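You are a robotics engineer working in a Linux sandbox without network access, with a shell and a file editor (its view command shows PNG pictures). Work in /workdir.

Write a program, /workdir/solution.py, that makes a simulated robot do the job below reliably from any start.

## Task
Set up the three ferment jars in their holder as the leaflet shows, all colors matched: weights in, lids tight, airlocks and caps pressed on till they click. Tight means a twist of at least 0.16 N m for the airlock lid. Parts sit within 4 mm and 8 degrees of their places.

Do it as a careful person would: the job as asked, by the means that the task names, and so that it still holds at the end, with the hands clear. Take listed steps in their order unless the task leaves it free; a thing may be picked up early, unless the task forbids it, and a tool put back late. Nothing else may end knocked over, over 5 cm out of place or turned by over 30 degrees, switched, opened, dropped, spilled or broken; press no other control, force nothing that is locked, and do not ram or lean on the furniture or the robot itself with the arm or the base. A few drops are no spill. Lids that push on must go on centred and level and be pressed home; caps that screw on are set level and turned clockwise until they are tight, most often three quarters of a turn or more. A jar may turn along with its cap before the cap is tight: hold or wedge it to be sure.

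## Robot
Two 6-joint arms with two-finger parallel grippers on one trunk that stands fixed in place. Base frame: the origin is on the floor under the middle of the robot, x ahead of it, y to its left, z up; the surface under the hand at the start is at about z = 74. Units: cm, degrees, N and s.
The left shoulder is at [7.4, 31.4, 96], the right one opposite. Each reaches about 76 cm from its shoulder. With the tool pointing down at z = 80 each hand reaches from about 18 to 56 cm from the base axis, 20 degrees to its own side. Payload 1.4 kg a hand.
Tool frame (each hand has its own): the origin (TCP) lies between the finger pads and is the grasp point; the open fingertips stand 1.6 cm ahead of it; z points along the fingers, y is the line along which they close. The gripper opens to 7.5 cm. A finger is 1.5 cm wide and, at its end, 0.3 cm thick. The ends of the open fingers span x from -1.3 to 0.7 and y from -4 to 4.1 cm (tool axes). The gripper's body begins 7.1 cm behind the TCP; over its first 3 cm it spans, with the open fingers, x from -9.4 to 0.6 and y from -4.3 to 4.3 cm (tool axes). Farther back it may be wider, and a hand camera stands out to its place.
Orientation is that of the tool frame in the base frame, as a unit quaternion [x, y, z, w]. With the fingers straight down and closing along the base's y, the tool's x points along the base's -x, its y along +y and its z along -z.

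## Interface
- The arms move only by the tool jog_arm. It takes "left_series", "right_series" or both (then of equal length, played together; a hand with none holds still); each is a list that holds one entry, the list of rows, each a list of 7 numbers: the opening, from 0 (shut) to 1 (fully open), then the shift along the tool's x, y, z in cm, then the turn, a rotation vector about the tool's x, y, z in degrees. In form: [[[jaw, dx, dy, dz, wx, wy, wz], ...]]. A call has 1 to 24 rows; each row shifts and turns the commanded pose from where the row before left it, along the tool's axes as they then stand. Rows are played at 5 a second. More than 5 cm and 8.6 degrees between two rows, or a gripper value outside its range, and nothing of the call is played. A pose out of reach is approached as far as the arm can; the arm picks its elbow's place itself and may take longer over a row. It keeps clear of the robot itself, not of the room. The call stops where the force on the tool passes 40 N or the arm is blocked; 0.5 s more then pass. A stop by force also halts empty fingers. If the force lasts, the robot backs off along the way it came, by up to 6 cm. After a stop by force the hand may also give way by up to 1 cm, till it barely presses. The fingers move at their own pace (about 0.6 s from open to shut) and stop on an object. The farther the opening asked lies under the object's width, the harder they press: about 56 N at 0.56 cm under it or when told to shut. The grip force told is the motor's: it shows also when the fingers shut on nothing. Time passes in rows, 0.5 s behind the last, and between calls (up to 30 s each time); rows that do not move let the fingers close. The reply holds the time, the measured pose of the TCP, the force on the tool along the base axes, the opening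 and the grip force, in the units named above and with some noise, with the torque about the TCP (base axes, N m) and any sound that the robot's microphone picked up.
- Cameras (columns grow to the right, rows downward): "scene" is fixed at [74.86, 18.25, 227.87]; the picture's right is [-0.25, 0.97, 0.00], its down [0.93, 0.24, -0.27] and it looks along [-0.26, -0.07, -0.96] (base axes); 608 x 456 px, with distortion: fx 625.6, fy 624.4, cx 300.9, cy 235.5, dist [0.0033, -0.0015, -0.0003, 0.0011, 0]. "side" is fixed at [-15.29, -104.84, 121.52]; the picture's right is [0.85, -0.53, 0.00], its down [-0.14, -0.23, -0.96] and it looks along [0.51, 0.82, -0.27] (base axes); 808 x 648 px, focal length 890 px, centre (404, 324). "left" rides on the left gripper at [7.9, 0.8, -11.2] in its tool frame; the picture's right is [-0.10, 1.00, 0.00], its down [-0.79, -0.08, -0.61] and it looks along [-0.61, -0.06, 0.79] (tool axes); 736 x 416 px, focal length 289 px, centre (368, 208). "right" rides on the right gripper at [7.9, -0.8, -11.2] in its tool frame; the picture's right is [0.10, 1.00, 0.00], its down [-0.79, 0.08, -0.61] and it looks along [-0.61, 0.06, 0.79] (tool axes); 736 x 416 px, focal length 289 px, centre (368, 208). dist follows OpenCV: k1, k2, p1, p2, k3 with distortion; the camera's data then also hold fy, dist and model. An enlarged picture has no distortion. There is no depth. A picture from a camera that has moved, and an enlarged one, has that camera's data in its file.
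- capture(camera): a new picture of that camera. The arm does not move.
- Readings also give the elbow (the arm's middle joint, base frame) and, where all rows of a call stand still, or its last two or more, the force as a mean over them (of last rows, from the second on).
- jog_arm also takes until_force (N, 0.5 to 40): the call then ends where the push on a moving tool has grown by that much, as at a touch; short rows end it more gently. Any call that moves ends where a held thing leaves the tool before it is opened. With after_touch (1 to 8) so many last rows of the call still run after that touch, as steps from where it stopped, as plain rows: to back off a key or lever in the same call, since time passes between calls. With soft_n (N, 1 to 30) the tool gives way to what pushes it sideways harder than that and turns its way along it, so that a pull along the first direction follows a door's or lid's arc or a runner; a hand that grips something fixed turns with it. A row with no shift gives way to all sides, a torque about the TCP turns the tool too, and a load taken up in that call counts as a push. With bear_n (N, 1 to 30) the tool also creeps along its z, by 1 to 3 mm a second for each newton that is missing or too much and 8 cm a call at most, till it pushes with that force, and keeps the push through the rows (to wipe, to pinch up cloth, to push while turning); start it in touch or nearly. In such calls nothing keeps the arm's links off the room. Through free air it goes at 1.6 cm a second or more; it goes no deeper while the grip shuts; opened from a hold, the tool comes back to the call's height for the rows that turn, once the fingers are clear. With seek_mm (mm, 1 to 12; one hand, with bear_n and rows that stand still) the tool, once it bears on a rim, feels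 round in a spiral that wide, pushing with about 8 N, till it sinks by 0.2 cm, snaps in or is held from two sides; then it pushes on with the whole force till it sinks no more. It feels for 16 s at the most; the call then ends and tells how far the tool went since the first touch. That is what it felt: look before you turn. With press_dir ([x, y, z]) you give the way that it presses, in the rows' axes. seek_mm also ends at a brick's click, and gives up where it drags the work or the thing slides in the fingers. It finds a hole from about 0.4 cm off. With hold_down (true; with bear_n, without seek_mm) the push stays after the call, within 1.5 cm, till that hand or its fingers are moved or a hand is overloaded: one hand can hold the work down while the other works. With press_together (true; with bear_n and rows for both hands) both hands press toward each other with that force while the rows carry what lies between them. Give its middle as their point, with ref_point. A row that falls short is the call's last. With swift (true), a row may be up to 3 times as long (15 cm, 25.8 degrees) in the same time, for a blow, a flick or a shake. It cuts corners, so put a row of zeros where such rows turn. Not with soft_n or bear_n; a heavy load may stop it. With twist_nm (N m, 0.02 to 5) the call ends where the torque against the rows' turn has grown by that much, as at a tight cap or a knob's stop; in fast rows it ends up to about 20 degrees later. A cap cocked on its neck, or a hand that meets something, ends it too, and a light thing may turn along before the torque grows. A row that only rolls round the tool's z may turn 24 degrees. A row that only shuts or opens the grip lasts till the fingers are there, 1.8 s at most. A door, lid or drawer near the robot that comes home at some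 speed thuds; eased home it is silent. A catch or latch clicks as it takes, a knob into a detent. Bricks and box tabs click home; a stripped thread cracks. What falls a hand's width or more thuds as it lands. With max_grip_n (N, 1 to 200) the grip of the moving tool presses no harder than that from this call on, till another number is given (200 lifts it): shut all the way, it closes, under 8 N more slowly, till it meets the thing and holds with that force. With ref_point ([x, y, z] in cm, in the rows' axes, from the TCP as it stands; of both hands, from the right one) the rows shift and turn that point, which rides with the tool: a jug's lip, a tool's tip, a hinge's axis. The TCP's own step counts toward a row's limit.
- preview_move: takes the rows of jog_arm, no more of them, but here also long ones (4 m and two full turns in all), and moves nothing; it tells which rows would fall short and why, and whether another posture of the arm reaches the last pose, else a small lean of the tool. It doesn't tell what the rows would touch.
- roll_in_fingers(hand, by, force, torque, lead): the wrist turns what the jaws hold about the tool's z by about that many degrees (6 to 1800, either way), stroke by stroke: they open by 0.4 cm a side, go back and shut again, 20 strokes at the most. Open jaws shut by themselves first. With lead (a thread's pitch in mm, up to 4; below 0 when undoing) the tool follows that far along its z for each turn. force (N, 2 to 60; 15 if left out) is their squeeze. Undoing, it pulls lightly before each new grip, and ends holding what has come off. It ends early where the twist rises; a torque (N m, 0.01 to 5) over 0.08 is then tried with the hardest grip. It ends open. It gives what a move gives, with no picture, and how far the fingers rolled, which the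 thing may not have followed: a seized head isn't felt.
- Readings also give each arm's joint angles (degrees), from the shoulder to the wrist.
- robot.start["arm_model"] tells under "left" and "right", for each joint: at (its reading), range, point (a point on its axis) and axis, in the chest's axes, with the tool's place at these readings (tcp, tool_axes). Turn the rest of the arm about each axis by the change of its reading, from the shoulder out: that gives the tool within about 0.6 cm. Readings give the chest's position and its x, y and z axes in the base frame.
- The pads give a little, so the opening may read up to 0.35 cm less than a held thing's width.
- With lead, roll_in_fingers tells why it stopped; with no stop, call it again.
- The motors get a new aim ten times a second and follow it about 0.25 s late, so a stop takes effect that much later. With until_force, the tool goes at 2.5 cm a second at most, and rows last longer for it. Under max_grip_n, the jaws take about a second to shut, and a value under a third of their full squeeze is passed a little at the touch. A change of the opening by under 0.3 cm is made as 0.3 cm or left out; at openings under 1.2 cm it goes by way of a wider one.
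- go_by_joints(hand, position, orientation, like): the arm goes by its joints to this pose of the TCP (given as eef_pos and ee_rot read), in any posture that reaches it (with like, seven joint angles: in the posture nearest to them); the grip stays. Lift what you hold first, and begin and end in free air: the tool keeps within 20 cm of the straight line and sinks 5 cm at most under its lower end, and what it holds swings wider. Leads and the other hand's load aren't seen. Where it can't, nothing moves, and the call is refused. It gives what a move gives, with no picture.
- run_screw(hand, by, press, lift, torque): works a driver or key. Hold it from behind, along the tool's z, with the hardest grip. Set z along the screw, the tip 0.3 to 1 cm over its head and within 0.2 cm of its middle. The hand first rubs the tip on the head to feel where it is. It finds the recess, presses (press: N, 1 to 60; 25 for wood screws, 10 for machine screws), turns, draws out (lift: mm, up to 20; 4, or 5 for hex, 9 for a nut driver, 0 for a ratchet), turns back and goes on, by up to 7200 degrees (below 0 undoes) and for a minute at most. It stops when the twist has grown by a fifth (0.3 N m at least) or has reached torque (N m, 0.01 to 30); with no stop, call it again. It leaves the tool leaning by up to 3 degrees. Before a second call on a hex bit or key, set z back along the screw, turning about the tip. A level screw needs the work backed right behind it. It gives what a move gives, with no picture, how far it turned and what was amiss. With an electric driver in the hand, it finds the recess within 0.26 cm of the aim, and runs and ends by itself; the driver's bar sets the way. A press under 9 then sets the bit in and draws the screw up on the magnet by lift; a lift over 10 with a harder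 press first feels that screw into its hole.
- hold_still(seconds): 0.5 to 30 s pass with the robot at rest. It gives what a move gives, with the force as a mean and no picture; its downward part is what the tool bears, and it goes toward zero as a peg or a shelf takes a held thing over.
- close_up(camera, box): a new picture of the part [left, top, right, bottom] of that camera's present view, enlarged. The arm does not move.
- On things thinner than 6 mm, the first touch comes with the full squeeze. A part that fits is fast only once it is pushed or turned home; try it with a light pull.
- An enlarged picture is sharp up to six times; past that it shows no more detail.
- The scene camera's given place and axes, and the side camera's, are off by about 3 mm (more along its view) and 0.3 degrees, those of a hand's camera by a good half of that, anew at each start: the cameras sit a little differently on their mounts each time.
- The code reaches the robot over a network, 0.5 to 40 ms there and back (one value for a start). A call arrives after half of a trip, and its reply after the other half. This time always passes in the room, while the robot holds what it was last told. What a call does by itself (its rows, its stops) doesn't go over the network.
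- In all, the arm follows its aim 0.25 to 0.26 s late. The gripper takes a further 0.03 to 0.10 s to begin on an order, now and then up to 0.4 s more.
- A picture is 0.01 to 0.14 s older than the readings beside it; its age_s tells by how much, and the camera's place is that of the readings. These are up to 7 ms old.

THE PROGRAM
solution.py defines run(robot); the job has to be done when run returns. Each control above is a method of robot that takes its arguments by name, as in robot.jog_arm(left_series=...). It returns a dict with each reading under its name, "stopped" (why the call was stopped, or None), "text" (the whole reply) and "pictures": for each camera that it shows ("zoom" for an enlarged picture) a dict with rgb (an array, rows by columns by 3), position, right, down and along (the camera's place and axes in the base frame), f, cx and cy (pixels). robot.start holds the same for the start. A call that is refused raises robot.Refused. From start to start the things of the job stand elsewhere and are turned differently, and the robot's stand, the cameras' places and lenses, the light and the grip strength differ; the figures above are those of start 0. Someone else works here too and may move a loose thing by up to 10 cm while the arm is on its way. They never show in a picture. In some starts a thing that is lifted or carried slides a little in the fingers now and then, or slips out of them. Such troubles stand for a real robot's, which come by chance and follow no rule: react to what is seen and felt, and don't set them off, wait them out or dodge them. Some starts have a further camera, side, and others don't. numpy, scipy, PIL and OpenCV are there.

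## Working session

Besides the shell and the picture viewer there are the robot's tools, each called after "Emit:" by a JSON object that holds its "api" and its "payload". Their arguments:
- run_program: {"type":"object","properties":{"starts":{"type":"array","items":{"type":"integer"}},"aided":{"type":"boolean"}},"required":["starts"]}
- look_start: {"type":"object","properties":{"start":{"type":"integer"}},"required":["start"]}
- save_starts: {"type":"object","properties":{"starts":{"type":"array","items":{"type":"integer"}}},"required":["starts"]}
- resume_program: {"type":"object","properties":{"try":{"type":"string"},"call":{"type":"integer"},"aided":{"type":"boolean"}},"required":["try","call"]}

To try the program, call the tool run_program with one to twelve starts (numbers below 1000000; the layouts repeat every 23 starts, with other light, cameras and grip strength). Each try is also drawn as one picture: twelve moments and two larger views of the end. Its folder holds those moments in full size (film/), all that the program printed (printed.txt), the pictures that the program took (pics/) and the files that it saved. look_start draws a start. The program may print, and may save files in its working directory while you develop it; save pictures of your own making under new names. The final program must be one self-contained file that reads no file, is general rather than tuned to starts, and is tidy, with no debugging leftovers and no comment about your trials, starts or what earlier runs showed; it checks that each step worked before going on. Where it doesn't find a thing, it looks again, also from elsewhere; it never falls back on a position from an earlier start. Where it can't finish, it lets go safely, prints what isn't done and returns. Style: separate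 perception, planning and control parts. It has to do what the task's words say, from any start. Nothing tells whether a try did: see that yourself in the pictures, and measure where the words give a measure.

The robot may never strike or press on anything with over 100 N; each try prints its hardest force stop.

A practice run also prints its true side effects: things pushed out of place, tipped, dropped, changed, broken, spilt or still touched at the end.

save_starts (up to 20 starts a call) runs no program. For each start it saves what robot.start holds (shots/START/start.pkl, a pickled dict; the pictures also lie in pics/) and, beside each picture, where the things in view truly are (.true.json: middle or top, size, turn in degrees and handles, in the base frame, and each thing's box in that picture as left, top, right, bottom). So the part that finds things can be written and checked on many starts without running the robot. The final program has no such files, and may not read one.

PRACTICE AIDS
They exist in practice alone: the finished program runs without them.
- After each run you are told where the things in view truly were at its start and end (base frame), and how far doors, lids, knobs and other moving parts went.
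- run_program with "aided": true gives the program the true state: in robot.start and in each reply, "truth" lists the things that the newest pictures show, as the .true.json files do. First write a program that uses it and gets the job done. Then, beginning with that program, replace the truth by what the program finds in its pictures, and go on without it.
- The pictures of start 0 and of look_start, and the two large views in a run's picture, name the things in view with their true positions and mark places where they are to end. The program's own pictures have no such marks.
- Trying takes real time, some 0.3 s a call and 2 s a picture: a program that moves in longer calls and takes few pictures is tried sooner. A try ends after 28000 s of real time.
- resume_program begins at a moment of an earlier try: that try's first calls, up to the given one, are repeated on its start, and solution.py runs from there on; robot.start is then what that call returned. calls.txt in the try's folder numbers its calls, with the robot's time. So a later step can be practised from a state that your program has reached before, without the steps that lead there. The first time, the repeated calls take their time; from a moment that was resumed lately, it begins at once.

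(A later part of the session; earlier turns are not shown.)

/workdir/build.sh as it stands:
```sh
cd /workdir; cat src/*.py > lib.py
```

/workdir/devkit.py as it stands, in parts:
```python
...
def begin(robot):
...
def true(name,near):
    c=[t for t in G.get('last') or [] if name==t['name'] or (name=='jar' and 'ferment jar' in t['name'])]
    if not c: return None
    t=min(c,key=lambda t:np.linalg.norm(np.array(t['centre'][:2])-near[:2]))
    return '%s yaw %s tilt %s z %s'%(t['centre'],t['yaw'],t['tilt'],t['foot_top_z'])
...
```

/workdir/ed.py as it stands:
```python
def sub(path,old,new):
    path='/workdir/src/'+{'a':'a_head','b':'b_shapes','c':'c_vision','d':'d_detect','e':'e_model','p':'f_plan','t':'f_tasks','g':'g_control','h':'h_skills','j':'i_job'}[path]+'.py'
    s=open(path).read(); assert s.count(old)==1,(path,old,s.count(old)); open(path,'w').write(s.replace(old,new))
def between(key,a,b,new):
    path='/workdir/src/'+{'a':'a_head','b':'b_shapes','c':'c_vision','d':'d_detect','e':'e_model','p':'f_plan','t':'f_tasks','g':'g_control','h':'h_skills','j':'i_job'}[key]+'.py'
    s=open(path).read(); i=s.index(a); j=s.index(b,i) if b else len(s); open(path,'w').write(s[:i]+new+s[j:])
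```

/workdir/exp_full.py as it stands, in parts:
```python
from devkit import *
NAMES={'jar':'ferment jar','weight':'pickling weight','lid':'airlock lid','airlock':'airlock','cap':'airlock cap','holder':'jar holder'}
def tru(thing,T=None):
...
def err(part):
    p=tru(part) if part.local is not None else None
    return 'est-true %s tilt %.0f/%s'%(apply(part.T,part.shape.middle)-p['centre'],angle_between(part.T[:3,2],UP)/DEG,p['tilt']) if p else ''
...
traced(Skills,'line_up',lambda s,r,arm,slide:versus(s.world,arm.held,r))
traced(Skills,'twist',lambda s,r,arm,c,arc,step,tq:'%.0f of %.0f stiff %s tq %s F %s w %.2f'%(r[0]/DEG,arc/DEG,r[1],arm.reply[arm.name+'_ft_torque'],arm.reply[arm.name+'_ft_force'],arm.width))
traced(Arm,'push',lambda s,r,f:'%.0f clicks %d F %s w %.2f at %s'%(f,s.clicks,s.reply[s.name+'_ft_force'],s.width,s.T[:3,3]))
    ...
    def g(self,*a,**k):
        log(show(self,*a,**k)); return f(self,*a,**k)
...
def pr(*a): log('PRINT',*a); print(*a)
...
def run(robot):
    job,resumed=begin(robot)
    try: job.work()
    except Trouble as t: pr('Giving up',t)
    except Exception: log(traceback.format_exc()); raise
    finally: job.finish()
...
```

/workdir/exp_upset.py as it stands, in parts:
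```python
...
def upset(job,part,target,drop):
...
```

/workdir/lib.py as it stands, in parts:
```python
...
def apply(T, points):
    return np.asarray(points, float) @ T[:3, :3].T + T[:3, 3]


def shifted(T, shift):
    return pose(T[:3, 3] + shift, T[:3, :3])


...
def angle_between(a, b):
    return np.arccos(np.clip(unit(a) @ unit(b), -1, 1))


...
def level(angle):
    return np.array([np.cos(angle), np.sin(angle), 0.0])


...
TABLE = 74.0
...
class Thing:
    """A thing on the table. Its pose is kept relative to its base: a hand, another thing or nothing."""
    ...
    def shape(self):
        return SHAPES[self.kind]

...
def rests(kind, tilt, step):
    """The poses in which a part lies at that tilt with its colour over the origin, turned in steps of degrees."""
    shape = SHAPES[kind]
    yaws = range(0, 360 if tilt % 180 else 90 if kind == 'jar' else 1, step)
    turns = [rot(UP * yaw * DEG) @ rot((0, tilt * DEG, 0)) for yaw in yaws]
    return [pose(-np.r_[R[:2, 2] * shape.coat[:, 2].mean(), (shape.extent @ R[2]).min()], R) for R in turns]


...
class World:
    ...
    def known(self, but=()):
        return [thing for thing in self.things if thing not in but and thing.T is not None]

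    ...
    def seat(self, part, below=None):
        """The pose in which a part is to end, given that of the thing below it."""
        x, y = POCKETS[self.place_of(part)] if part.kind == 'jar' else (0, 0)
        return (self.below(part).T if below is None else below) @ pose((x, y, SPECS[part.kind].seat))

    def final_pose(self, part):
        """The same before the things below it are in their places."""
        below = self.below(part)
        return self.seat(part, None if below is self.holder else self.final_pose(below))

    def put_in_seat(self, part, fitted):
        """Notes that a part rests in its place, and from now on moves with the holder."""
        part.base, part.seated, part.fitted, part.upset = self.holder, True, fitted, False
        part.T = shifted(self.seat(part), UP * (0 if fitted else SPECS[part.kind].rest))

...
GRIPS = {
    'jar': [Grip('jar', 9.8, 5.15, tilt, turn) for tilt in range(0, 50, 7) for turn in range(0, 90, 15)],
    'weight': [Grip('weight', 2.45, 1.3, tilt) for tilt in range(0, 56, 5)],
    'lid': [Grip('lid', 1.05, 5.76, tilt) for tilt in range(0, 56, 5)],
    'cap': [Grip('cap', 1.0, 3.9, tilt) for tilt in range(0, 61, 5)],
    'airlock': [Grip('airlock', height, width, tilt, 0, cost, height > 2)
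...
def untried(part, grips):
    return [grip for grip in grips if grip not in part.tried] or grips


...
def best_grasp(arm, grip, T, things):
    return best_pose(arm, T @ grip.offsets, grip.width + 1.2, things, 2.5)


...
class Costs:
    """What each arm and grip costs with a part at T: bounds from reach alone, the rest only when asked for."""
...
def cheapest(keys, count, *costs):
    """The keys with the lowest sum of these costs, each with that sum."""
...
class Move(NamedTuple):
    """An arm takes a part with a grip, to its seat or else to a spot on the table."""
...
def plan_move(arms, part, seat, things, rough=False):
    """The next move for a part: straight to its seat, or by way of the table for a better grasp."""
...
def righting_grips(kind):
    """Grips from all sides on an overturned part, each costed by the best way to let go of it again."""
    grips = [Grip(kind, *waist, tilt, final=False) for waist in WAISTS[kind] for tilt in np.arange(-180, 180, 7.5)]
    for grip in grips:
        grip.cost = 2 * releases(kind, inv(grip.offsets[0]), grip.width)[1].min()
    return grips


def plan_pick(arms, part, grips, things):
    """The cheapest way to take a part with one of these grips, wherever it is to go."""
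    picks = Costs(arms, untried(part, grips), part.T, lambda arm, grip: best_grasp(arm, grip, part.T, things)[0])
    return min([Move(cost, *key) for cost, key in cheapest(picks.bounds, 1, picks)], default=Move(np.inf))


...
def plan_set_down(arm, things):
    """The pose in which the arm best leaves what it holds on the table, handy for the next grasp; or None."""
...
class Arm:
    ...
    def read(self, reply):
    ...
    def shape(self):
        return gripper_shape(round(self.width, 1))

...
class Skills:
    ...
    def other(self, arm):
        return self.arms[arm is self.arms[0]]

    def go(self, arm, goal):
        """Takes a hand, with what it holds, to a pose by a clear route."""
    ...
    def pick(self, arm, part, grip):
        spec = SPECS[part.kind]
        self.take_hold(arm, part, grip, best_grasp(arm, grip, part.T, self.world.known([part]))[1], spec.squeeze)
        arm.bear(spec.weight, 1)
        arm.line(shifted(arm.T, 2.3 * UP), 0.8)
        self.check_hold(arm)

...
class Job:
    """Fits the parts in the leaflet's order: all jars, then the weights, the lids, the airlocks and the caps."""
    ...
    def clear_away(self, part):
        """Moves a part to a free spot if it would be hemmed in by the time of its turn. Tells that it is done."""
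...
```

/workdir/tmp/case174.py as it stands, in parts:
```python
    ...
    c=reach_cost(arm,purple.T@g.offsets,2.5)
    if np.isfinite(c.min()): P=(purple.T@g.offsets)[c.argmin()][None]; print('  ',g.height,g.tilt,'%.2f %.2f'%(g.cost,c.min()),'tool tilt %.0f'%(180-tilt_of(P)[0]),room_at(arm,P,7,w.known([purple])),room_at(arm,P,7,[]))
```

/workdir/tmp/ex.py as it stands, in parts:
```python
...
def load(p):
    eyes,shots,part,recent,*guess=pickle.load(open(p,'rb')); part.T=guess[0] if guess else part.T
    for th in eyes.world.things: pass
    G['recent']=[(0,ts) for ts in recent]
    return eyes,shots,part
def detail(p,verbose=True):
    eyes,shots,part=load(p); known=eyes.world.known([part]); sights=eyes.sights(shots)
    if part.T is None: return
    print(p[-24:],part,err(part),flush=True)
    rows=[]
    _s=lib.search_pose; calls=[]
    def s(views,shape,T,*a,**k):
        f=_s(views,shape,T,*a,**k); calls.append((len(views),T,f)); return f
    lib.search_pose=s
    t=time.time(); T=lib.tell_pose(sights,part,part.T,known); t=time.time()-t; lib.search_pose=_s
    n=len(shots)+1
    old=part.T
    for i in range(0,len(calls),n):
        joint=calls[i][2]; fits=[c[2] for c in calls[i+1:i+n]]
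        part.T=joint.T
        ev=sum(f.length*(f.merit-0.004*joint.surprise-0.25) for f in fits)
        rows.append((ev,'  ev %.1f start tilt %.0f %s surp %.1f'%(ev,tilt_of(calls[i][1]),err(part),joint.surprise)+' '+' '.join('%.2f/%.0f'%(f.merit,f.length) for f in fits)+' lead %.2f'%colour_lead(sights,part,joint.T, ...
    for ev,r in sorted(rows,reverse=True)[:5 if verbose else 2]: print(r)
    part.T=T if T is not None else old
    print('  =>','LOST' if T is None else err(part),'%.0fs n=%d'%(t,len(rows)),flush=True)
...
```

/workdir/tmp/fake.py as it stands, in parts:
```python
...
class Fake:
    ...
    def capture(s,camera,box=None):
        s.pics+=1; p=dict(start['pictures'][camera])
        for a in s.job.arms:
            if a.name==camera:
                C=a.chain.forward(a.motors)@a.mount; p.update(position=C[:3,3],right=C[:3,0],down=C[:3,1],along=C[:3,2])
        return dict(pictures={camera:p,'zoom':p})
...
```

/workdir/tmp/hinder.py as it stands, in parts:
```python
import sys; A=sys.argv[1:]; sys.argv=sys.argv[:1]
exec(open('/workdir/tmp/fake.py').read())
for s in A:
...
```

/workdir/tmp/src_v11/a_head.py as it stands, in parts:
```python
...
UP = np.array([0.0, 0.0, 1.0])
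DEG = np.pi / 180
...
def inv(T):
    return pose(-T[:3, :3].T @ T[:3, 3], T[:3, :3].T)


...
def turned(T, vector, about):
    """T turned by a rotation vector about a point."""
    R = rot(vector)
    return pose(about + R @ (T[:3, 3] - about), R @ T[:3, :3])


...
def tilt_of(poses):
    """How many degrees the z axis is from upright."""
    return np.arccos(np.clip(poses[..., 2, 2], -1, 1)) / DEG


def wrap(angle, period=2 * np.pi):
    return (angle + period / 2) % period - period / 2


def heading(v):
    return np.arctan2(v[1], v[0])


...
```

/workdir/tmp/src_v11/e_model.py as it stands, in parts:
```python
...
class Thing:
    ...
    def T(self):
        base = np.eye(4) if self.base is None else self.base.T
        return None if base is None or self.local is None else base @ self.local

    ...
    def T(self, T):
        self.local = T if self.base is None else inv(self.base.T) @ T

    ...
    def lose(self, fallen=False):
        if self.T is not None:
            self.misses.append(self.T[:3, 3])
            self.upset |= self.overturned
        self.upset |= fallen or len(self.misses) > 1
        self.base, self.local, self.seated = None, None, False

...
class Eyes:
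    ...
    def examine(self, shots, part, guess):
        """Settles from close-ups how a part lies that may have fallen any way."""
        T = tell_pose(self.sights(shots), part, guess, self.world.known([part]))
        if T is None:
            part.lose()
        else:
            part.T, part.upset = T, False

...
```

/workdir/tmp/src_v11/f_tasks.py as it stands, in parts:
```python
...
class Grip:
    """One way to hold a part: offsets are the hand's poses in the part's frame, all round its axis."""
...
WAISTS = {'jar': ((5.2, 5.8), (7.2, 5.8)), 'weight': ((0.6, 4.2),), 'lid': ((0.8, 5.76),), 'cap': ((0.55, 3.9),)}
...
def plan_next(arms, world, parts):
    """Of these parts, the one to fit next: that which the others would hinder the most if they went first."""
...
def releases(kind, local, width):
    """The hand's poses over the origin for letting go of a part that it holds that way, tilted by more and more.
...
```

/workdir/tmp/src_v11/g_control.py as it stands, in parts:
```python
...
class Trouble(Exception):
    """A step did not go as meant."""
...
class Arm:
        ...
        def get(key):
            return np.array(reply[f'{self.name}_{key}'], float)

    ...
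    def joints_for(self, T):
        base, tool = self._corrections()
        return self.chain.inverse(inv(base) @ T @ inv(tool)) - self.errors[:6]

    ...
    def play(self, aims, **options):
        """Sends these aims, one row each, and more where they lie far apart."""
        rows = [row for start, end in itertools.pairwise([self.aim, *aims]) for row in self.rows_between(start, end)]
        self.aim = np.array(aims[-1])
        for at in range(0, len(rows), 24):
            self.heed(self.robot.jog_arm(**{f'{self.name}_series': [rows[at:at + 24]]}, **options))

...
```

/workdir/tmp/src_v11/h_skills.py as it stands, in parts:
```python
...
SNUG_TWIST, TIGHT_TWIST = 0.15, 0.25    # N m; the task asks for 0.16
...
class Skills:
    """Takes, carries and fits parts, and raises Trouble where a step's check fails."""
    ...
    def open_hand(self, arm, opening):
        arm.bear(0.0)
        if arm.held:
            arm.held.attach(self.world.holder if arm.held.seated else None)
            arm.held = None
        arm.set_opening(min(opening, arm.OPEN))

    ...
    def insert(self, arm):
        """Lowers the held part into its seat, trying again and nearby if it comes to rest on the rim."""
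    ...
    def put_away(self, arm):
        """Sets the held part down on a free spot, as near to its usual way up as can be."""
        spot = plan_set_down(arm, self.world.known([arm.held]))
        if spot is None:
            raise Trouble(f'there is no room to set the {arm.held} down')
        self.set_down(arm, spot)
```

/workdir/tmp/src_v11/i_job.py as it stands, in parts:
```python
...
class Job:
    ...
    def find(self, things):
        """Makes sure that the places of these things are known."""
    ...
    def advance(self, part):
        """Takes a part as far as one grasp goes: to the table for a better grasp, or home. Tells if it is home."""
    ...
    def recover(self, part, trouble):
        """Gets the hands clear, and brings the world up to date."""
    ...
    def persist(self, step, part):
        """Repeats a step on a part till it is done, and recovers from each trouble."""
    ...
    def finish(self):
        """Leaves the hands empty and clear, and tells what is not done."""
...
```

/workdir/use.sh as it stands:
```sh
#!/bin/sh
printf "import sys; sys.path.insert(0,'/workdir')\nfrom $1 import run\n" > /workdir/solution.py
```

```bash
cd /workdir && cat > tmp/ed1.py <<'E'
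import sys
sys.path.insert(0,'/workdir')
from ed import sub, between
sub('h','''SNUG_TWIST, TIGHT_TWIST = 0.15, 0.25    # N m; the task asks for 0.16
THREAD_LENGTH = 530 * DEG               # about the turn that takes a lid from its rest to its seat
''','''SNUG_TWIST, TIGHT_TWIST = 0.15, 0.4     # N m as read, with the joints' friction; the task asks for 0.16
THREAD_LENGTH = 540 * DEG               # the turn that takes a lid from its rest to its seat
''')
between('h','''        """Turns the held lid stroke by stroke''','''            self.open_hand(arm, 7.3)''','''        """Turns the held lid stroke by stroke, each that long from the hand's pose start. Tells if it came tight.

        Near the thread's end, or once the twist has grown, the strokes are slow and harder, till they stall.
        """
        lid, grip = arm.held, arm.grip
        centre, total, stiff, stalls = lid.T[:3, 3], 0.0, False, 0
        for _ in range(int(THREAD_LENGTH / arc) + 8):
            loose = THREAD_LENGTH - 20 * DEG - total
            if loose > 8 * DEG and not stiff:
                turn, stiff = self.twist(arm, centre, min(arc, loose), 7.5 * DEG, SNUG_TWIST)
            else:
                turn, stiff = self.twist(arm, centre, min(arc, 30 * DEG), 1.25 * DEG, TIGHT_TWIST)
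                stalls = (stalls + 1) * stiff
            total += turn
            lid.engaged |= total > np.pi
            if stalls >= (2 if total > 0.9 * THREAD_LENGTH else 3) and turn < 10 * DEG:
                return True
''')
E
python tmp/ed1.py && sh build.sh && cat > exp_torque.py <<'E'
from devkit import *
def yaws(arm,lid):
    r=arm.robot.capture(camera=arm.name)
    out=[]
    for name in ('airlock lid','ferment jar','jar holder'):
        c=[t for t in r.get('truth') or [] if t['name'].endswith(name) and np.linalg.norm(np.array(t['centre'][:2])-lid.T[:2,3])<(2 if name!='jar holder' else 20)]
        out.append(c[0]['yaw'] if c else np.nan)
    return np.array(out,float)
_screw,_twist=Skills.screw,Skills.twist
count=[0]; strokes=[]
def twist(self,arm,centre,arc,step,tq):
    before=yaws(arm,arm.held) if step<2*DEG else None
    r=_twist(self,arm,centre,arc,step,tq)
    s='%.0f%s'%(r[0]/DEG,'*'*r[1])
    if before is not None:
        d=wrap(before-yaws(arm,arm.held),360); s+='(lid%+.0f holder%+.0f)'%(d[0]-d[1],d[2])
    strokes.append(s); return r
def screw(self,arm,start,arc):
    strokes.clear(); ok=_screw(self,arm,start,arc)
    lid=arm.held; count[0]+=1; sign=-1 if count[0]==3 else 1
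    print(lid,ok,'tilt %.0f'%(180-tilt_of(arm.T)),*strokes)
    T0=arm.T; centre=lid.T[:3,3]; y0=yaws(arm,lid); out=[]
    aim0=arm.aim.copy(); q0=arm.q.copy()
    for step in (np.arange(1.5,14,1.5) if sign>0 else np.arange(4,56,4)):
        q=arm.joints_for(np.array([turned(T0,-sign*step*DEG*UP,centre)]))[-1]
        arm.play([aim0+q-q0]*4)
        r=arm.reply; tq=r[arm.name+'_ft_torque'][2]; d=wrap(y0-yaws(arm,lid),360)
        out.append('%.2f/%.0f'%(tq,d[0]-d[1])+('/h%.0f'%d[2] if abs(d[2])>0 else '')+(' HEARD %s'%r['heard'] if r.get('heard') else ''))
        if abs(tq)>2 or abs(d[2])>3: break
    print('   ','on' if sign>0 else 'undo',*out)
    arm.play([arm.q]*3)
    return ok
Skills.screw,Skills.twist=screw,twist
def run(robot):
    job,_=begin(robot)
    try:
        job.find([job.world.holder])
        for kind in ('jar','lid'):
            parts=job.world.parts[kind]
            while todo:=[p for p in parts if not p.fitted]:
                job.find([job.world.holder,*todo]); job.persist(job.advance,plan_next(job.arms,job.world,todo))
    except Trouble as t: print('Giving up',t)
E
./use.sh exp_torque; python -c "import exp_torque"; python -c "
import numpy as np
D=np.pi/180
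for arc in (30*D,): print(int(arc/(1.25*D)-0.01)+1)"
```

```text
24
```

Emit:
{"api": "run_program", "payload": {"starts": [176,178,180,182], "aided": true}}

```text
start 176: the program ran to its end; ended at 768 s after 578 calls; force stops 0; side effects: none; picture: runs/034_start176/film.png
truly, at the start (base frame, cm): jar holder middle [47.4, 18.8, 74.9], turned -5.0 degrees; cabbage ferment jar middle [61.2, 43.7, 79.9], turned -170.0 degrees; pickling weight middle [39.8, 58.2, 76.1], turned -105.0 degrees; beet ferment jar middle [59.4, 29.4, 79.8], turned 12.0 degrees; pickling weight middle [40.4, 46.6, 76.2], turned -4.0 degrees; carrot ferment jar middle [47.6, 51.3, 80.2], turned -10.0 degrees; pickling weight middle [50.1, 33.1, 76.2], turned -89.0 degrees; airlock lid middle [49.0, -25.5, 76.1], turned 90.0 degrees; airlock middle [57.0, -10.8, 76.4], turned 87.0 degrees; airlock cap middle [41.0, -16.5, 75.5], turned 90.0 degrees; airlock lid middle [53.6, -4.0, 76.1], turned -21.0 degrees; airlock middle [57.0, -16.5, 78.7], turned 90.0 degrees; airlock cap middle [41.0, -25.5, 75.5], turned 90.0 degrees; airlock lid middle [49.0, -16.5, 76.1], turned 90.0 degrees; airlock middle [57.0, -25.5, 78.7], turned 90.0 degrees; airlock cap middle [41.0, -7.5, 75.5], turned 90.0 degrees
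truly, at the end (base frame, cm): jar holder middle [46.5, 19.2, 74.9], turned -20.0 degrees; cabbage ferment jar middle [37.9, 23.7, 79.8], turned 67.0 degrees; pickling weight middle [39.8, 58.3, 76.1], turned -105.0 degrees; beet ferment jar middle [46.9, 20.4, 79.8], turned -23.0 degrees; pickling weight middle [40.4, 46.6, 76.2], turned -4.0 degrees; carrot ferment jar middle [56.0, 17.1, 79.8], turned -112.0 degrees; pickling weight middle [50.1, 33.1, 76.2], turned -89.0 degrees; airlock lid middle [37.9, 23.7, 85.2], turned -93.0 degrees; airlock middle [57.0, -11.3, 76.4], turned -97.0 degrees; airlock cap middle [41.0, -16.5, 75.5], turned 90.0 degrees; airlock lid middle [46.9, 20.4, 85.2], turned 139.0 degrees; airlock middle [57.0, -16.5, 78.7], turned 90.0 degrees; airlock cap middle [41.0, -25.5, 75.5], turned 90.0 degrees; airlock lid middle [56.0, 17.1, 85.2], turned -104.0 degrees; airlock middle [57.0, -25.5, 78.7], turned 90.0 degrees; airlock cap middle [41.0, -7.5, 75.5], turned 90.0 degrees
orange lid True tilt 34 120 120 120 120 39 28(lid+25 holder+0) 0*(lid+0 holder+0) 1*(lid+0 holder+0)
    on 0.16/0 0.48/1 0.66/1 0.75/1 0.81/0 0.93/0 0.92/0/h1 0.69/0/h4
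purple lid True tilt 10 180 180 160 24*(lid+24 holder+0) 0*(lid+0 holder+0)
    on 0.24/0 0.39/0 0.54/0 0.57/0 0.55/0 0.45/0 0.63/0 0.66/-1/h1 0.80/0/h1
green lid True tilt 10 180 180 160 23*(lid+24 holder+1) -0*(lid+0 holder+0)
    undo -0.03/1 -0.24/0 -0.32/-3 -0.27/-8 -0.24/-12 -0.16/-17 -0.14/-21 -0.14/-21 -0.16/-21/h-1 -0.17/-22/h-1 -0.09/-22/h-1 -0.12/-22/h-1 -0.12/-23/h-1
green lid: the left arm was held up
green lid True tilt 5 0* 1*(lid+0 holder+0) 0*(lid-1 holder+0) 0*(lid+0 holder+0)
    on 0.19/0 0.48/-1 0.63/-1 0.58/-1 0.54/-1 0.36/-1 0.46/-1 0.63/-1 0.76/0

start 178: the program ran to its end; ended at 796 s after 607 calls; force stops 0; side effects: none; picture: runs/034_start178/film.png
truly, at the start (base frame, cm): jar holder middle [41.2, 6.5, 74.9], turned 8.0 degrees; cabbage ferment jar middle [59.8, 40.4, 79.9], turned -8.0 degrees; pickling weight middle [47.0, 46.6, 76.2], turned 49.0 degrees; beet ferment jar middle [57.0, 32.0, 80.2], turned 65.0 degrees; pickling weight middle [43.7, 35.6, 76.2], turned 98.0 degrees; carrot ferment jar middle [57.9, 53.6, 79.9], turned -157.0 degrees; pickling weight middle [40.7, 26.0, 76.1], turned 18.0 degrees; airlock lid middle [52.0, -32.1, 76.1], turned -75.0 degrees; airlock middle [66.6, -15.7, 75.6], turned 157.0 degrees; airlock cap middle [41.0, -21.5, 75.5], turned 90.0 degrees; airlock lid middle [49.0, -12.5, 76.1], turned 90.0 degrees; airlock middle [57.0, -21.5, 78.7], turned 90.0 degrees; airlock cap middle [39.9, -27.4, 75.5], turned 146.0 degrees; airlock lid middle [49.0, -21.5, 76.1], turned 90.0 degrees; airlock middle [58.9, -27.4, 76.4], turned 72.0 degrees; airlock cap middle [40.7, -14.4, 75.5], turned 39.0 degrees
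truly, at the end (base frame, cm): jar holder middle [41.2, 7.6, 74.9], turned -1.0 degrees; cabbage ferment jar middle [31.6, 9.0, 79.8], turned -93.0 degrees; pickling weight middle [47.0, 46.6, 76.2], turned 49.0 degrees; beet ferment jar middle [41.2, 8.8, 79.8], turned -3.0 degrees; pickling weight middle [43.7, 35.6, 76.2], turned 98.0 degrees; carrot ferment jar middle [50.8, 8.7, 79.8], turned 177.0 degrees; pickling weight middle [40.7, 26.0, 76.1], turned 18.0 degrees; airlock lid middle [31.6, 9.0, 85.2], turned 151.0 degrees; airlock middle [66.6, -15.7, 75.6], turned 157.0 degrees; airlock cap middle [41.0, -21.5, 75.5], turned 90.0 degrees; airlock lid middle [41.2, 8.8, 85.2], turned -94.0 degrees; airlock middle [57.0, -21.5, 78.7], turned 90.0 degrees; airlock cap middle [39.9, -27.4, 75.5], turned 146.0 degrees; airlock lid middle [50.8, 8.7, 85.2], turned -114.0 degrees; airlock middle [58.9, -27.4, 76.4], turned 72.0 degrees; airlock cap middle [40.7, -14.4, 75.5], turned 39.0 degrees
orange lid True tilt 34 130 130 130 130 24*(lid+24 holder+0) 1*(lid+0 holder+0)
    on 0.37/0 0.74/0 0.80/0/h1 0.91/0/h2 0.89/0/h3 0.69/0/h5
purple lid True tilt 9 180 180 160 25*(lid+25 holder+0) 0*(lid+0 holder+0)
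    on 0.24/0 0.43/0 0.65/0 0.83/0 0.82/0/h1 0.74/-1/h1 0.73/0/h1 0.83/0/h1 0.69/0/h3
green lid True tilt 10 180 180 160 23*(lid+24 holder+0) 0*(lid+0 holder+0)
    undo -0.05/-1 -0.24/-1 -0.30/-5 -0.26/-9 -0.20/-13 -0.18/-18 -0.15/-22 -0.13/-25 -0.08/-29 -0.04/-29 -0.07/-29 -0.05/-29 -0.11/-30
green lid: the left arm was held up
green lid True tilt 5 1* 4*(lid+3 holder+0) 0*(lid+0 holder+0) 0*(lid+0 holder+0)
    on 0.20/-1 0.41/-1 0.66/-1 0.76/0 0.74/0/h1 0.71/0/h1 0.67/0/h1 0.60/0/h1 0.65/0/h1

start 180: the program ran to its end; ended at 959 s after 680 calls; force stops 0; side effects: none; picture: runs/034_start180/film.png
truly, at the start (base frame, cm): jar holder middle [51.6, 17.5, 74.9], turned -93.0 degrees; cabbage ferment jar middle [58.7, 49.7, 80.2], turned 63.0 degrees; pickling weight middle [47.2, 63.1, 76.0], turned 135.0 degrees; beet ferment jar middle [59.5, 39.9, 80.2], turned -91.0 degrees; pickling weight middle [48.7, 48.2, 76.2], turned 88.0 degrees; carrot ferment jar middle [59.6, 57.9, 80.2], turned -91.0 degrees; pickling weight middle [47.9, 41.6, 76.2], turned 40.0 degrees; airlock lid middle [54.0, -20.5, 76.1], turned 90.0 degrees; airlock middle [63.6, -5.4, 76.4], turned 94.0 degrees; airlock cap middle [46.0, -13.8, 75.5], turned -4.0 degrees; airlock lid middle [54.0, -2.5, 76.1], turned 90.0 degrees; airlock middle [60.3, 8.1, 75.6], turned -51.0 degrees; airlock cap middle [46.0, -20.5, 75.5], turned 90.0 degrees; airlock lid middle [54.0, -11.5, 76.1], turned 90.0 degrees; airlock middle [70.1, -13.0, 75.6], turned -4.0 degrees; airlock cap middle [47.1, -5.5, 75.5], turned 95.0 degrees
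truly, at the end (base frame, cm): jar holder middle [54.9, 17.9, 74.9], turned -111.0 degrees; cabbage ferment jar middle [60.3, 26.1, 80.2], turned 69.0 degrees; pickling weight middle [47.2, 63.1, 76.0], turned 135.0 degrees; beet ferment jar middle [56.0, 17.4, 79.8], turned 157.0 degrees; pickling weight middle [48.7, 48.2, 76.2], turned 88.0 degrees; carrot ferment jar middle [52.6, 8.5, 79.8], turned 157.0 degrees; pickling weight middle [47.9, 41.6, 76.2], turned 40.0 degrees; airlock lid middle [61.5, 25.7, 85.6], turned 76.0 degrees; airlock middle [63.6, -5.4, 76.4], turned 94.0 degrees; airlock cap middle [46.0, -13.8, 75.5], turned -4.0 degrees; airlock lid middle [56.0, 17.4, 85.2], turned -144.0 degrees; airlock middle [60.3, 8.1, 75.6], turned -50.0 degrees; airlock cap middle [46.0, -20.5, 75.5], turned 90.0 degrees; airlock lid middle [52.6, 8.5, 85.2], turned -112.0 degrees; airlock middle [70.1, -13.0, 75.6], turned -4.0 degrees; airlock cap middle [47.1, -5.5, 75.5], turned 95.0 degrees
orange lid True tilt 34 131 130 130 130 25*(lid+24 holder+0) 0*(lid-1 holder+0)
    on 0.24/0 0.57/0 0.89/0 0.97/0 1.02/0/h1 0.98/0/h2 0.81/0/h2 0.96/0/h3 0.63/0/h5
purple lid True tilt 30 160 160 160 40 26*(lid+25 holder+0) 0*(lid+1 holder+0)
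    on 0.27/-1 0.57/-1 0.80/-1 0.85/-1/h2 0.80/0/h3 0.81/-1/h4
green lid True tilt 30 150 150 150 69 24*(lid+24 holder+0) 1*(lid-1 holder+0)
    undo -0.04/1 -0.20/-2 -0.23/-6 -0.28/-10 -0.20/-14 -0.17/-18 -0.12/-22 -0.07/-26/h1 -0.08/-34/h6
green lid: the left arm was held up
green lid: the green lid has moved
green lid: the green lid is not where it was
green lid: the green lid is not where it was
green lid: the green lid is not where it was
green lid: the green lid is not where it was
green lid: the green lid is not where it was
green lid: the green lid is not where it was
green lid: the green lid is not where it was
green lid: the green lid is not where it was
green lid: no hand can get hold of the green lid
Giving up the green lid could not be fitted

start 182: the program ran to its end; ended at 1079 s after 743 calls; force stops 0; side effects: none; picture: runs/034_start182/film.png
truly, at the start (base frame, cm): jar holder middle [52.9, 1.5, 74.9], turned 178.0 degrees; cabbage ferment jar middle [63.0, 22.3, 80.2], turned 150.0 degrees; pickling weight middle [48.3, 44.5, 76.2], turned 19.0 degrees; beet ferment jar middle [54.3, 26.5, 80.2], turned 95.0 degrees; pickling weight middle [66.3, 33.2, 75.4], turned -121.0 degrees; carrot ferment jar middle [59.9, 45.8, 80.2], turned 68.0 degrees; pickling weight middle [48.7, 35.6, 76.2], turned 33.0 degrees; airlock lid middle [51.8, -37.9, 76.1], turned 145.0 degrees; airlock middle [71.4, -15.3, 75.6], turned -170.0 degrees; airlock cap middle [46.0, -26.5, 75.5], turned 90.0 degrees; airlock lid middle [54.0, -17.5, 76.1], turned 90.0 degrees; airlock middle [63.5, -22.4, 76.4], turned 48.0 degrees; airlock cap middle [43.7, -35.8, 75.5], turned 117.0 degrees; airlock lid middle [54.0, -26.5, 76.1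], turned 90.0 degrees; airlock middle [71.1, -32.1, 75.6], turned 177.0 degrees; airlock cap middle [44.4, -15.0, 75.5], turned -64.0 degrees
truly, at the end (base frame, cm): jar holder middle [53.1, 1.2, 74.9], turned 148.0 degrees; cabbage ferment jar middle [60.7, -4.9, 79.8], turned 57.0 degrees; pickling weight middle [48.3, 44.5, 76.2], turned 19.0 degrees; beet ferment jar middle [52.5, 0.1, 79.8], turned 56.0 degrees; pickling weight middle [66.3, 33.2, 75.4], turned -121.0 degrees; carrot ferment jar middle [44.3, 5.2, 79.8], turned -34.0 degrees; pickling weight middle [48.7, 35.6, 76.2], turned 33.0 degrees; airlock lid middle [60.7, -4.9, 85.2], turned -9.0 degrees; airlock middle [71.4, -15.3, 75.6], turned -170.0 degrees; airlock cap middle [46.0, -26.5, 75.5], turned 90.0 degrees; airlock lid middle [52.5, 0.1, 85.2], turned -123.0 degrees; airlock middle [63.5, -22.4, 76.4], turned 48.0 degrees; airlock cap middle [43.7, -35.8, 75.5], turned 117.0 degrees; airlock lid middle [44.3, 5.2, 85.2], turned -104.0 degrees; airlock middle [71.1, -32.1, 75.6], turned 177.0 degrees; airlock cap middle [44.4, -15.0, 75.5], turned -64.0 degrees
green jar: the green jar does not show in its place
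green lid True tilt 55 80 80 80 80 80 80 40 25*(lid+25 holder+0) 0*(lid+0 holder+0)
    on 0.23/0 0.79/-1 0.99/-1 0.86/0/h2 0.66/0/h4
purple lid True tilt 45 120 120 120 120 39 23*(lid+23 holder+0) -0*(lid+0 holder+0)
    on 0.57/0 0.58/0 0.76/0/h1 0.68/0/h2 0.87/0/h3 0.82/0/h4
orange lid True tilt 10 180 180 159 24*(lid+23 holder+0) -0*(lid+1 holder+0)
    undo -0.03/-1 -0.29/-2 -0.23/-5 -0.32/-10 -0.23/-14 -0.18/-18 -0.13/-21 -0.12/-21 -0.15/-21 -0.12/-21 -0.17/-21 -0.10/-21 -0.13/-22
orange lid: the left arm was held up
orange lid: the holder has moved
orange lid True tilt 46 1* 5*(lid+1 holder+0) 0*(lid+0 holder+0) 0*(lid-1 holder+0)
    on 0.30/0 0.69/0 0.62/0/h1 0.79/0/h2 0.77/1/h4
```

```bash
cd /workdir && cp tmp/solution_v11.py solution.py && cat > tmp/ed2.py <<'E'
import sys
sys.path.insert(0,'/workdir')
from ed import sub, between
between('t','def plan_pick(','def plan_set_down(','''def plan_pick(arms, part, things):
    """The cheapest way to take a part as it lies, wherever it is to go."""
    grips = untried(part, righting_grips(part.kind) if part.overturned else GRIPS[part.kind])
    picks = Costs(arms, grips, part.T, lambda arm, grip: best_grasp(arm, grip, part.T, things)[0])
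    return min([Move(cost, *key) for cost, key in cheapest(picks.bounds, 1, picks)], default=Move(np.inf))


def gets_hemmed_in(arms, world, part):
    """Whether a part will be much harder to take once those before it have been fitted."""
    earlier = [other for kind in world.KINDS[:world.KINDS.index(part.kind)] for other in world.parts[kind]]
    fitted = [Thing(other.kind, T=world.final_pose(other)) for other in earlier]
    if part.local is None or all(np.linalg.norm(other.T[:2, 3] - part.T[:2, 3]) > 18 for other in fitted):
        return False
    now, later = world.known([part]), world.known([part, *earlier]) + fitted
    return plan_pick(arms, part, later).cost > plan_pick(arms, part, now).cost + 1.2


def find_blocker(arms, world, part):
    """A loose neighbour that keeps the hands from a part, and that can be taken itself; or None."""
    near = sorted((other for other in world.loose() if other is not part),
                  key=lambda other: np.linalg.norm(other.T[:3, 3] - part.T[:3, 3]))[:8]
    near = [other for other in near if plan_pick(arms, other, world.known([other])).arm is not None]
    for count, blocker in enumerate([None, *near]):
        if plan_pick(arms, part, world.known([part, *near[:count]])).arm is not None:
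            return blocker
    return None


''')
between('j','    def clear_away(','        if part.base in self.arms:\n            self.skills.put_away','''    def clear_away(self, part):
        """Moves a part to a free spot, if it is known how it lies and a hand can take it. Tells that it is done."""
        if part.base is None and not part.upset:
            move = plan_pick(self.arms, part, self.world.known([part]))
            if move.arm is not None:
                self.skills.pick(move.arm, part, move.grip)
''')
sub('j','''            move = (plan_pick(self.arms, part, righting_grips(part.kind), others) if overturned
                    else plan_move(self.arms, part, world.seat(part), others))
            if move.arm is None:
''','''            move = (plan_pick(self.arms, part, others) if overturned
                    else plan_move(self.arms, part, world.seat(part), others))
            if move.arm is None and (blocker := find_blocker(self.arms, world, part)):
                self.persist(self.advance if blocker.kind == part.kind else self.clear_away, blocker)
                return False
            if move.arm is None:
''')
sub('j','''            self.persist(self.clear_away, part)
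''','''            if gets_hemmed_in(self.arms, self.world, part):
                self.persist(self.clear_away, part)
''')
E
python tmp/ed2.py && sh build.sh && grep -n "plan_clearing\|plan_pick\|righting_grips" *.py tmp/fake*.py src/*.py | grep -v "^lib.py\|^solution.py"; cat > tmp/case174.py <<'E'
import sys; sys.argv=sys.argv[:1]
exec(open('/workdir/tmp/fake.py').read())
np.set_printoptions(precision=2,suppress=True,linewidth=200)
R=Fake(); job=R.job=Job(R); w=job.world
for t,P in zip(w.things,pickle.load(open('/workdir/tmp/world13t.pkl','rb'))): t.T=P
green,purple,orange=w.parts['jar']
w.put_in_seat(orange,True)
ways=rests('jar',90,5)
for yaw in (-18,162,70):
  T=min(ways,key=lambda T:angle_between(T[:3,2],level(yaw*DEG)))
  purple.T=shifted(T,np.r_[np.array([68.7,26.5])-apply(T,purple.shape.middle)[:2],TABLE])
  t0=time.time(); print(yaw,plan_pick(job.arms,purple,w.known([purple])).cost,find_blocker(job.arms,w,purple),time.time()-t0,plan_pick(job.arms,purple,w.known([purple,green])).cost)
E
python tmp/case174.py; sed -n 95,135p runs/033_start174/calls.txt | tr '\n' ';'
```

```text
src/f_tasks.py:234:def righting_grips(kind):
src/f_tasks.py:242:def plan_pick(arms, part, things):
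src/f_tasks.py:244:    grips = untried(part, righting_grips(part.kind) if part.overturned else GRIPS[part.kind])
src/f_tasks.py:256:    return plan_pick(arms, part, later).cost > plan_pick(arms, part, now).cost + 1.2
src/f_tasks.py:263:    near = [other for other in near if plan_pick(arms, other, world.known([other])).arm is not None]
src/f_tasks.py:265:        if plan_pick(arms, part, world.known([part, *near[:count]])).arm is not None:
src/i_job.py:51:            move = plan_pick(self.arms, part, self.world.known([part]))
src/i_job.py:68:            move = (plan_pick(self.arms, part, others) if overturned
-18 inf green jar 3.0583884716033936 4.9035127770096905
162 inf green jar 2.368990421295166 0.38690410169126477
70 inf None 1.8546326160430908 inf
95 135.7 s jog_arm;96 138.7 s jog_arm;97 139.6 s jog_arm;98 140.7 s jog_arm;99 141.4 s go_by_joints;100 145.1 s jog_arm;101 145.1 s close_up;102 145.1 s close_up;103 145.1 s close_up;104 145.9 s go_by_joints;105 148.1 s jog_arm;106 148.1 s capture;107 148.8 s go_by_joints;108 150.8 s jog_arm;109 150.8 s capture;110 151.6 s go_by_joints;111 153.3 s jog_arm;112 153.4 s capture;113 154.1 s go_by_joints;114 157.7 s jog_arm;115 158.5 s go_by_joints;116 161.1 s jog_arm;117 161.1 s capture;118 161.8 s go_by_joints;119 163.4 s jog_arm;120 163.4 s capture;121 164.2 s go_by_joints;122 165.9 s jog_arm;123 165.9 s capture;124 166.7 s go_by_joints;125 170.5 s jog_arm;126 184.2 s close_up;127 185.1 s go_by_joints;128 188.7 s jog_arm;129 188.7 s capture;130 189.1 s close_up;131 190.1 s go_by_joints;132 192.7 s jog_arm;133 192.7 s capture;134 193.0 s close_up;135 205.3 s go_by_joints;
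```

Emit:
{"api": "save_starts", "payload": {"starts": [174]}}

```text
shots/174: start.pkl, pics/000_scene.true.json, pics/000_right.true.json, pics/000_left.true.json, pics/000_side.true.json
```

```bash
cd /workdir && cat > tmp/jarreach.py <<'E'
import sys; sys.argv=sys.argv[:1]
exec(open('/workdir/tmp/fake.py').read())
R=Fake(); job=R.job=Job(R); w=job.world
jar=w.parts['jar'][1]
ways=rests('jar',90,5)
print(job.arms[0].chain.points[0])
for y in (45,15):
 for x in (56,60,63,66,69,72):
  row=[]
  for yaw in range(0,360,30):
    T=min(ways,key=lambda T:angle_between(T[:3,2],level(yaw*DEG)))
    jar.T=shifted(T,np.r_[np.array([x,y])-apply(T,jar.shape.middle)[:2],TABLE])
    m=plan_pick(job.arms,jar,[]); row.append('%4.1f%s'%(m.cost,'n' if m.arm and m.grip.height>9 else ' '))
  print(x,y,*row)
E
python tmp/jarreach.py
```

```text
[ 5.99 30.   91.91]
56 45  4.5   4.5   4.5   4.7   1.0   0.5   0.4   0.4   0.5   0.7   4.9   4.5 
60 45  4.5   4.5   4.7  13.4   inf   0.5   0.4   0.4   0.5   inf   inf   4.7 
63 45  4.7   4.7   4.9   inf   inf   0.5   0.4   0.4   0.5   inf   inf   4.9 
66 45  4.9   4.9   5.3   inf   inf   0.5   0.4   0.4   0.6   inf   inf   5.2 
69 45  5.0   5.0   7.2   inf   inf   1.1   0.4   0.4   1.7   inf   inf   6.2 
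72 45  5.3   5.4   inf   inf   inf   5.6   0.4   0.5   inf   inf   inf  12.6 
56 15  4.5   4.5   4.9   0.7   0.5   0.4   0.4   0.4   0.4   4.7   4.5   4.5 
60 15  4.5   4.7  10.9   inf   0.5   0.4   0.4   0.5   1.8  13.4   4.7   4.5 
63 15  4.7   4.9   inf   inf   0.5   0.4   0.4   0.5   6.1   inf   4.9   4.7 
66 15  4.9   5.1   inf   inf   0.6   0.4   0.4   0.5   inf   inf   5.3   4.9 
69 15  5.0   6.2   inf   inf   1.7   0.4   0.4   1.1   inf   inf   7.3   5.0 
72 15  5.3  12.6   inf   inf   inf   0.5   0.4   5.6   inf   inf   inf   5.4 
```

```bash
cd /workdir && sed -n '/def shut/,/def pick/p;/def set_down/,/# ---- bringing/p;/def remeasure/,/^    def /p' src/h_skills.py; cat exp_upset.py; cat > tmp/ed3.py <<'E'
import sys
sys.path.insert(0,'/workdir')
from ed import sub, between
between('t','''    """Grips from all sides on an overturned part''','def plan_pick','''    """Grips from all sides on an overturned part, each costed by the best way to let go of it again.

    Where the hand cannot get square to a jar's flats, it leans and takes the round neck.
    """
    grips = [Grip(kind, *waist, tilt, final=False) for waist in WAISTS[kind] for tilt in np.arange(-180, 180, 7.5)]
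    necks = [Grip(kind, 9.7, 5.15, side * tilt, turn, final=False) for side in (-1, 1)
             for tilt in range(45, 136, 15) for turn in range(10, 90, 10) if kind == 'jar']
    for grip in grips + necks:
        grip.cost = 2 * releases(kind, inv(grip.offsets[0]), grip.width)[1].min() + 10 * (grip in necks)
    return grips + necks


''')
E
python tmp/ed3.py && sh build.sh && time python tmp/jarreach.py
```

```text
    def shut(self, arm, part, grip, squeeze):
        arm.set_opening(0, squeeze)
        if abs(arm.width - grip.width) > 0.55:
            raise Trouble(f'the fingers closed to {arm.width:.1f} cm on the {part}')
        part.attach(arm)
        part.local[1, 3] -= apply(part.local, grip.height * UP)[1]
        arm.held, arm.grip, arm.setbacks = part, grip, 0

    def pick(self, arm, part, grip):
    def remeasure(self, arm, shots, slide):
        """Notes how the held part now sits between the fingers."""
        self.check_hold(arm)
        part, fit = arm.held, self.eyes.measure_held(shots, arm, slide)
        if fit.merit < 0.3:
            fit = self.eyes.find_in_hand([shot.camera for shot in shots], arm)
        swing, part.T = angle_between(part.T[:3, 2], fit.T[:3, 2]), fit.T
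        if swing > 15 * DEG:
            raise Trouble(f'the {part} has turned in the fingers')

    def set_down(self, arm, spot):
    def set_down(self, arm, spot):
        """Puts the held part on the table."""
        part = arm.held
        self.make_room_for(arm)
        hands = spot @ spins(part.kind) @ inv(part.local)
        goal = best_pose(arm, hands, arm.grip.width + 1.2, self.world.known([part]), 2.5)[1]
        if goal is None:
            raise BadHold(f'the {part} cannot be set down there')
        self.go(arm, shifted(goal, 1.5 * UP))
        self.eyes.watch(arm)
        self.remeasure(arm, [self.eyes.shoot(arm, apply(part.T, 1.2 * part.shape.corners))], 0.3)
        self.lower(arm, hand_for(arm, spot))
        self.release(arm)
        fit = self.eyes.inspect(arm, part)
        part.T = fit.T
        part.upset = fit.score < 0.42 or np.abs(tilt_of(fit.T) - SPECS[part.kind].tilts).min() > 10

    # ---- bringing a part into its seat
from exp_full import *
_rel=lib.releases
def upset(job,part,target,drop):
    w,sk=job.world,job.skills; things=w.known([part])
    grips=[g for g in GRIPS[part.kind] if g.tilt>=(45 if part.kind!='jar' else 20)]
    picks=Costs(job.arms,grips,part.T,lambda arm,grip:best_grasp(arm,grip,part.T,things)[0])
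    found=cheapest(picks.bounds,1,picks)
    if not found: return False
    arm,grip=found[0][1]; sk.pick(arm,part,grip)
    def rel(kind,local,width):
        h,c=_rel(kind,local,width); return h,np.abs(tilt_of(h@local)-target)/10
    lib.releases=rel
    try: spot=plan_set_down(arm,things)
    finally: lib.releases=_rel
    log('UPSET',part,'tilt %.0f'%tilt_of(spot),spot[:3,3])
    sk.make_room_for(arm); sk.go(arm,shifted(spot@inv(part.local),drop*UP)); sk.release(arm)
    part.T=shifted(part.T,(TABLE+2-part.T[2,3])*UP) if part.kind!='jar' else part.T
    part.tried.clear()
    return True
_ss=Skills.set_down
def ss(self,arm,spot):
    part=arm.held; log('  spot tilt %.0f hand %.0f'%(tilt_of(spot),180-tilt_of(spot@inv(part.local)))); _ss(self,arm,spot); log('  after',part,part.upset,err(part))
Skills.set_down=ss
def run(robot):
    job,resumed=begin(robot); w=job.world; G['on']=False
    k=START%3; parts=[w.parts['cap'][(k+2)%3],w.parts['cap'][k],w.parts['weight'][k],w.parts['lid'][(k+1)%3],w.parts['jar'][k]][:5 if START%2 else 4]
    try:
        job.find([w.holder,*parts])
        for i,part in enumerate(parts[::-1]):
            try: upset(job,part,45 if part.kind=='jar' else 130,0.5+2*((START+i)%3)*(part.kind!='jar'))
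            except Trouble as t:
                log('PRINT upset',t)
                with contextlib.suppress(Trouble): job.recover(part,t)
        for part in parts:
            if part.base is None: part.lose(fallen=True); part.misses=[]
        job.survey(SURVEYS[0]); 
        for part in parts: log('FOUND',part,None if part.local is None else part.T[:3,3],err(part))
        checkpoint(job,'found')
        for part in parts:
            if part.local is not None and part.base is None: job.skills.examine(part)
        for part in w.parts['airlock'][:2] if START%2==0 else ():
            if part.local is not None: part.upset=True; job.skills.examine(part)
        for part in parts:
            for _ in range(5):
                if G['clock']>640: return
                try:
                    if part.local is None:
                        job.find([part]); log('FOUND',part,part.T[:3,3],err(part))
                    if part.base is None:
                        if part.upset: job.skills.examine(part)
                        if part.local is None: continue
                        if not part.overturned: break
                        job.advance(part)
                    else: job.skills.put_away(part.base)
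                except Trouble as t:
                    log('PRINT',part,t)
                    with contextlib.suppress(Trouble): job.recover(part,t)
    except Exception: log(traceback.format_exc()); raise
    finally: job.finish()
[ 5.99 30.   91.91]
56 45  4.5   4.5   4.5   4.7   1.0   0.5   0.4   0.4   0.5   0.7   4.9   4.5 
60 45  4.5   4.5   4.7   7.1n  5.7n  0.5   0.4   0.4   0.5   5.7n  7.1n  4.7 
63 45  4.7   4.7   4.9   7.5n  5.7n  0.5   0.4   0.4   0.5   5.7n  7.6n  4.9 
66 45  4.9   4.9   5.3   8.2n  5.8n  0.5   0.4   0.4   0.6   5.9n  8.6n  5.2 
69 45  5.0   5.0   7.2   9.3n  6.1n  1.1   0.4   0.4   1.7   6.3n 10.2n  6.2 
72 45  5.3   5.4  12.9n 12.5n  6.8n  5.6   0.4   0.5   7.0n  7.5n 12.7n 12.6 
56 15  4.5   4.5   4.9   0.7   0.5   0.4   0.4   0.4   0.4   4.7   4.5   4.5 
60 15  4.5   4.7   7.1n  5.7n  0.5   0.4   0.4   0.5   1.8   6.8n  4.7   4.5 
63 15  4.7   4.9   7.6n  5.7n  0.5   0.4   0.4   0.5   5.7n  7.1n  4.9   4.7 
66 15  4.9   5.1   8.5n  5.9n  0.6   0.4   0.4   0.5   5.8n  8.2n  5.3   4.9 
69 15  5.0   6.2  10.2n  6.3n  1.7   0.4   0.4   1.1   6.1n  9.3n  7.3   5.0 
72 15  5.3  12.6  12.7n  7.5n  7.0n  0.5   0.4   5.6   6.8n 12.5n 12.9n  5.4 
real	0m13.819s
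user	0m12.930s
sys	0m0.127s
```

```bash
cd /workdir && python - <<'E'
import sys
sys.path.insert(0,'/workdir')
from ed import sub
sub('t','''    necks = [Grip(kind, 9.7, 5.15, side * tilt, turn, final=False) for side in (-1, 1)
             for tilt in range(45, 136, 15) for turn in range(10, 90, 10) if kind == 'jar']''','''    necks = [Grip(kind, 9.7, 5.15, tilt, turn, final=False)
             for tilt in (45, -45, -60, -75, -90) for turn in range(10, 90, 10) if kind == 'jar']''')
E
sh build.sh && python tmp/jarreach.py && cat > exp_neck.py <<'E'
from exp_upset import *
_rg=lib.righting_grips
lean=[True]
lib.righting_grips=lambda kind:[g for g in _rg(kind) if not lean[0] or (g.height>9 and 25<round(heading(g.offsets[0][:3,1])/DEG)%90<55)]
def run(robot):
    job,resumed=begin(robot); w=job.world; G['on']=False
    try:
        job.find([w.holder,*w.parts['jar']])
        for part in (w.parts['jar'][START%3],w.parts['jar'][(START+1)%3]):
            if G['clock']>420: break
            try:
                if not upset(job,part,45,0.5): continue
            except Trouble as t:
                pr('upset',t); job.recover(part,t); continue
            part.lose(fallen=True); part.misses=[]; lean[0]=True
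            def step(part):
                if part.upset and part.base is None: job.skills.examine(part)
                if part.local is None: raise Trouble('lost')
                if part.base in job.arms: job.skills.put_away(part.base); return False
                pr(part,'tilt %.0f at'%tilt_of(part.T),apply(part.T,part.shape.middle),part.T[:3,2],err(part))
                if not part.overturned: return True
                job.advance(part); lean[0]=False
            job.persist(step,part)
    except Trouble as t: pr('Giving up',t)
    except Exception: log(traceback.format_exc()); raise
    finally: job.finish()
E
./use.sh exp_neck; python -c "
import exp_neck as e
print([(g.tilt,round(e.heading(g.offsets[0][:3,1])/e.DEG)%90,round(g.cost,1)) for g in e.lib.righting_grips('jar')])"
```

```text
[ 5.99 30.   91.91]
56 45  4.5   4.5   4.5   4.7   1.0   0.5   0.4   0.4   0.5   0.7   4.9   4.5 
60 45  4.5   4.5   4.7  11.5n  8.6n  0.5   0.4   0.4   0.5   8.2n 11.4n  4.7 
63 45  4.7   4.7   4.9  11.9n 11.3n  0.5   0.4   0.4   0.5  11.3n 11.9n  4.9 
66 45  4.9   4.9   5.3  12.0n 11.7n  0.5   0.4   0.4   0.6  11.7n 12.1n  5.2 
69 45  5.0   5.0   7.2  12.2n 11.9n  1.1   0.4   0.4   1.7  12.0n 12.3n  6.2 
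72 45  5.3   5.4  14.7n 12.5n 12.2n  5.6   0.4   0.5  11.8n 12.3n 12.7n 12.6 
56 15  4.5   4.5   4.9   0.7   0.5   0.4   0.4   0.4   0.4   4.7   4.5   4.5 
60 15  4.5   4.7  10.9   8.2n  0.5   0.4   0.4   0.5   1.8  11.5n  4.7   4.5 
63 15  4.7   4.9  11.9n 11.3n  0.5   0.4   0.4   0.5   6.1  11.9n  4.9   4.7 
66 15  4.9   5.1  12.1n 11.7n  0.6   0.4   0.4   0.5  11.7n 12.0n  5.3   4.9 
69 15  5.0   6.2  12.3n 12.0n  1.7   0.4   0.4   1.1  11.9n 12.1n  7.3   5.0 
72 15  5.3  12.6  12.7n 12.3n 11.8n  0.5   0.4   5.6  12.2n 12.5n 14.7n  5.4 
[(45, 30, np.float64(10.9)), (45, 40, np.float64(10.9)), (45, 50, np.float64(10.9)), (-45, 30, np.float64(24.2)), (-45, 40, np.float64(24.7)), (-45, 50, np.float64(24.7)), (-60, 30, np.float64(23.4)), (-60, 40, np.float64(24.0)), (-60, 50, np.float64(24.0)), (-75, 30, np.float64(23.7)), (-75, 40, np.float64(24.2)), (-75, 50, np.float64(24.2)), (-90, 30, np.float64(23.4)), (-90, 40, np.float64(23.9)), (-90, 50, np.float64(23.9))]
```

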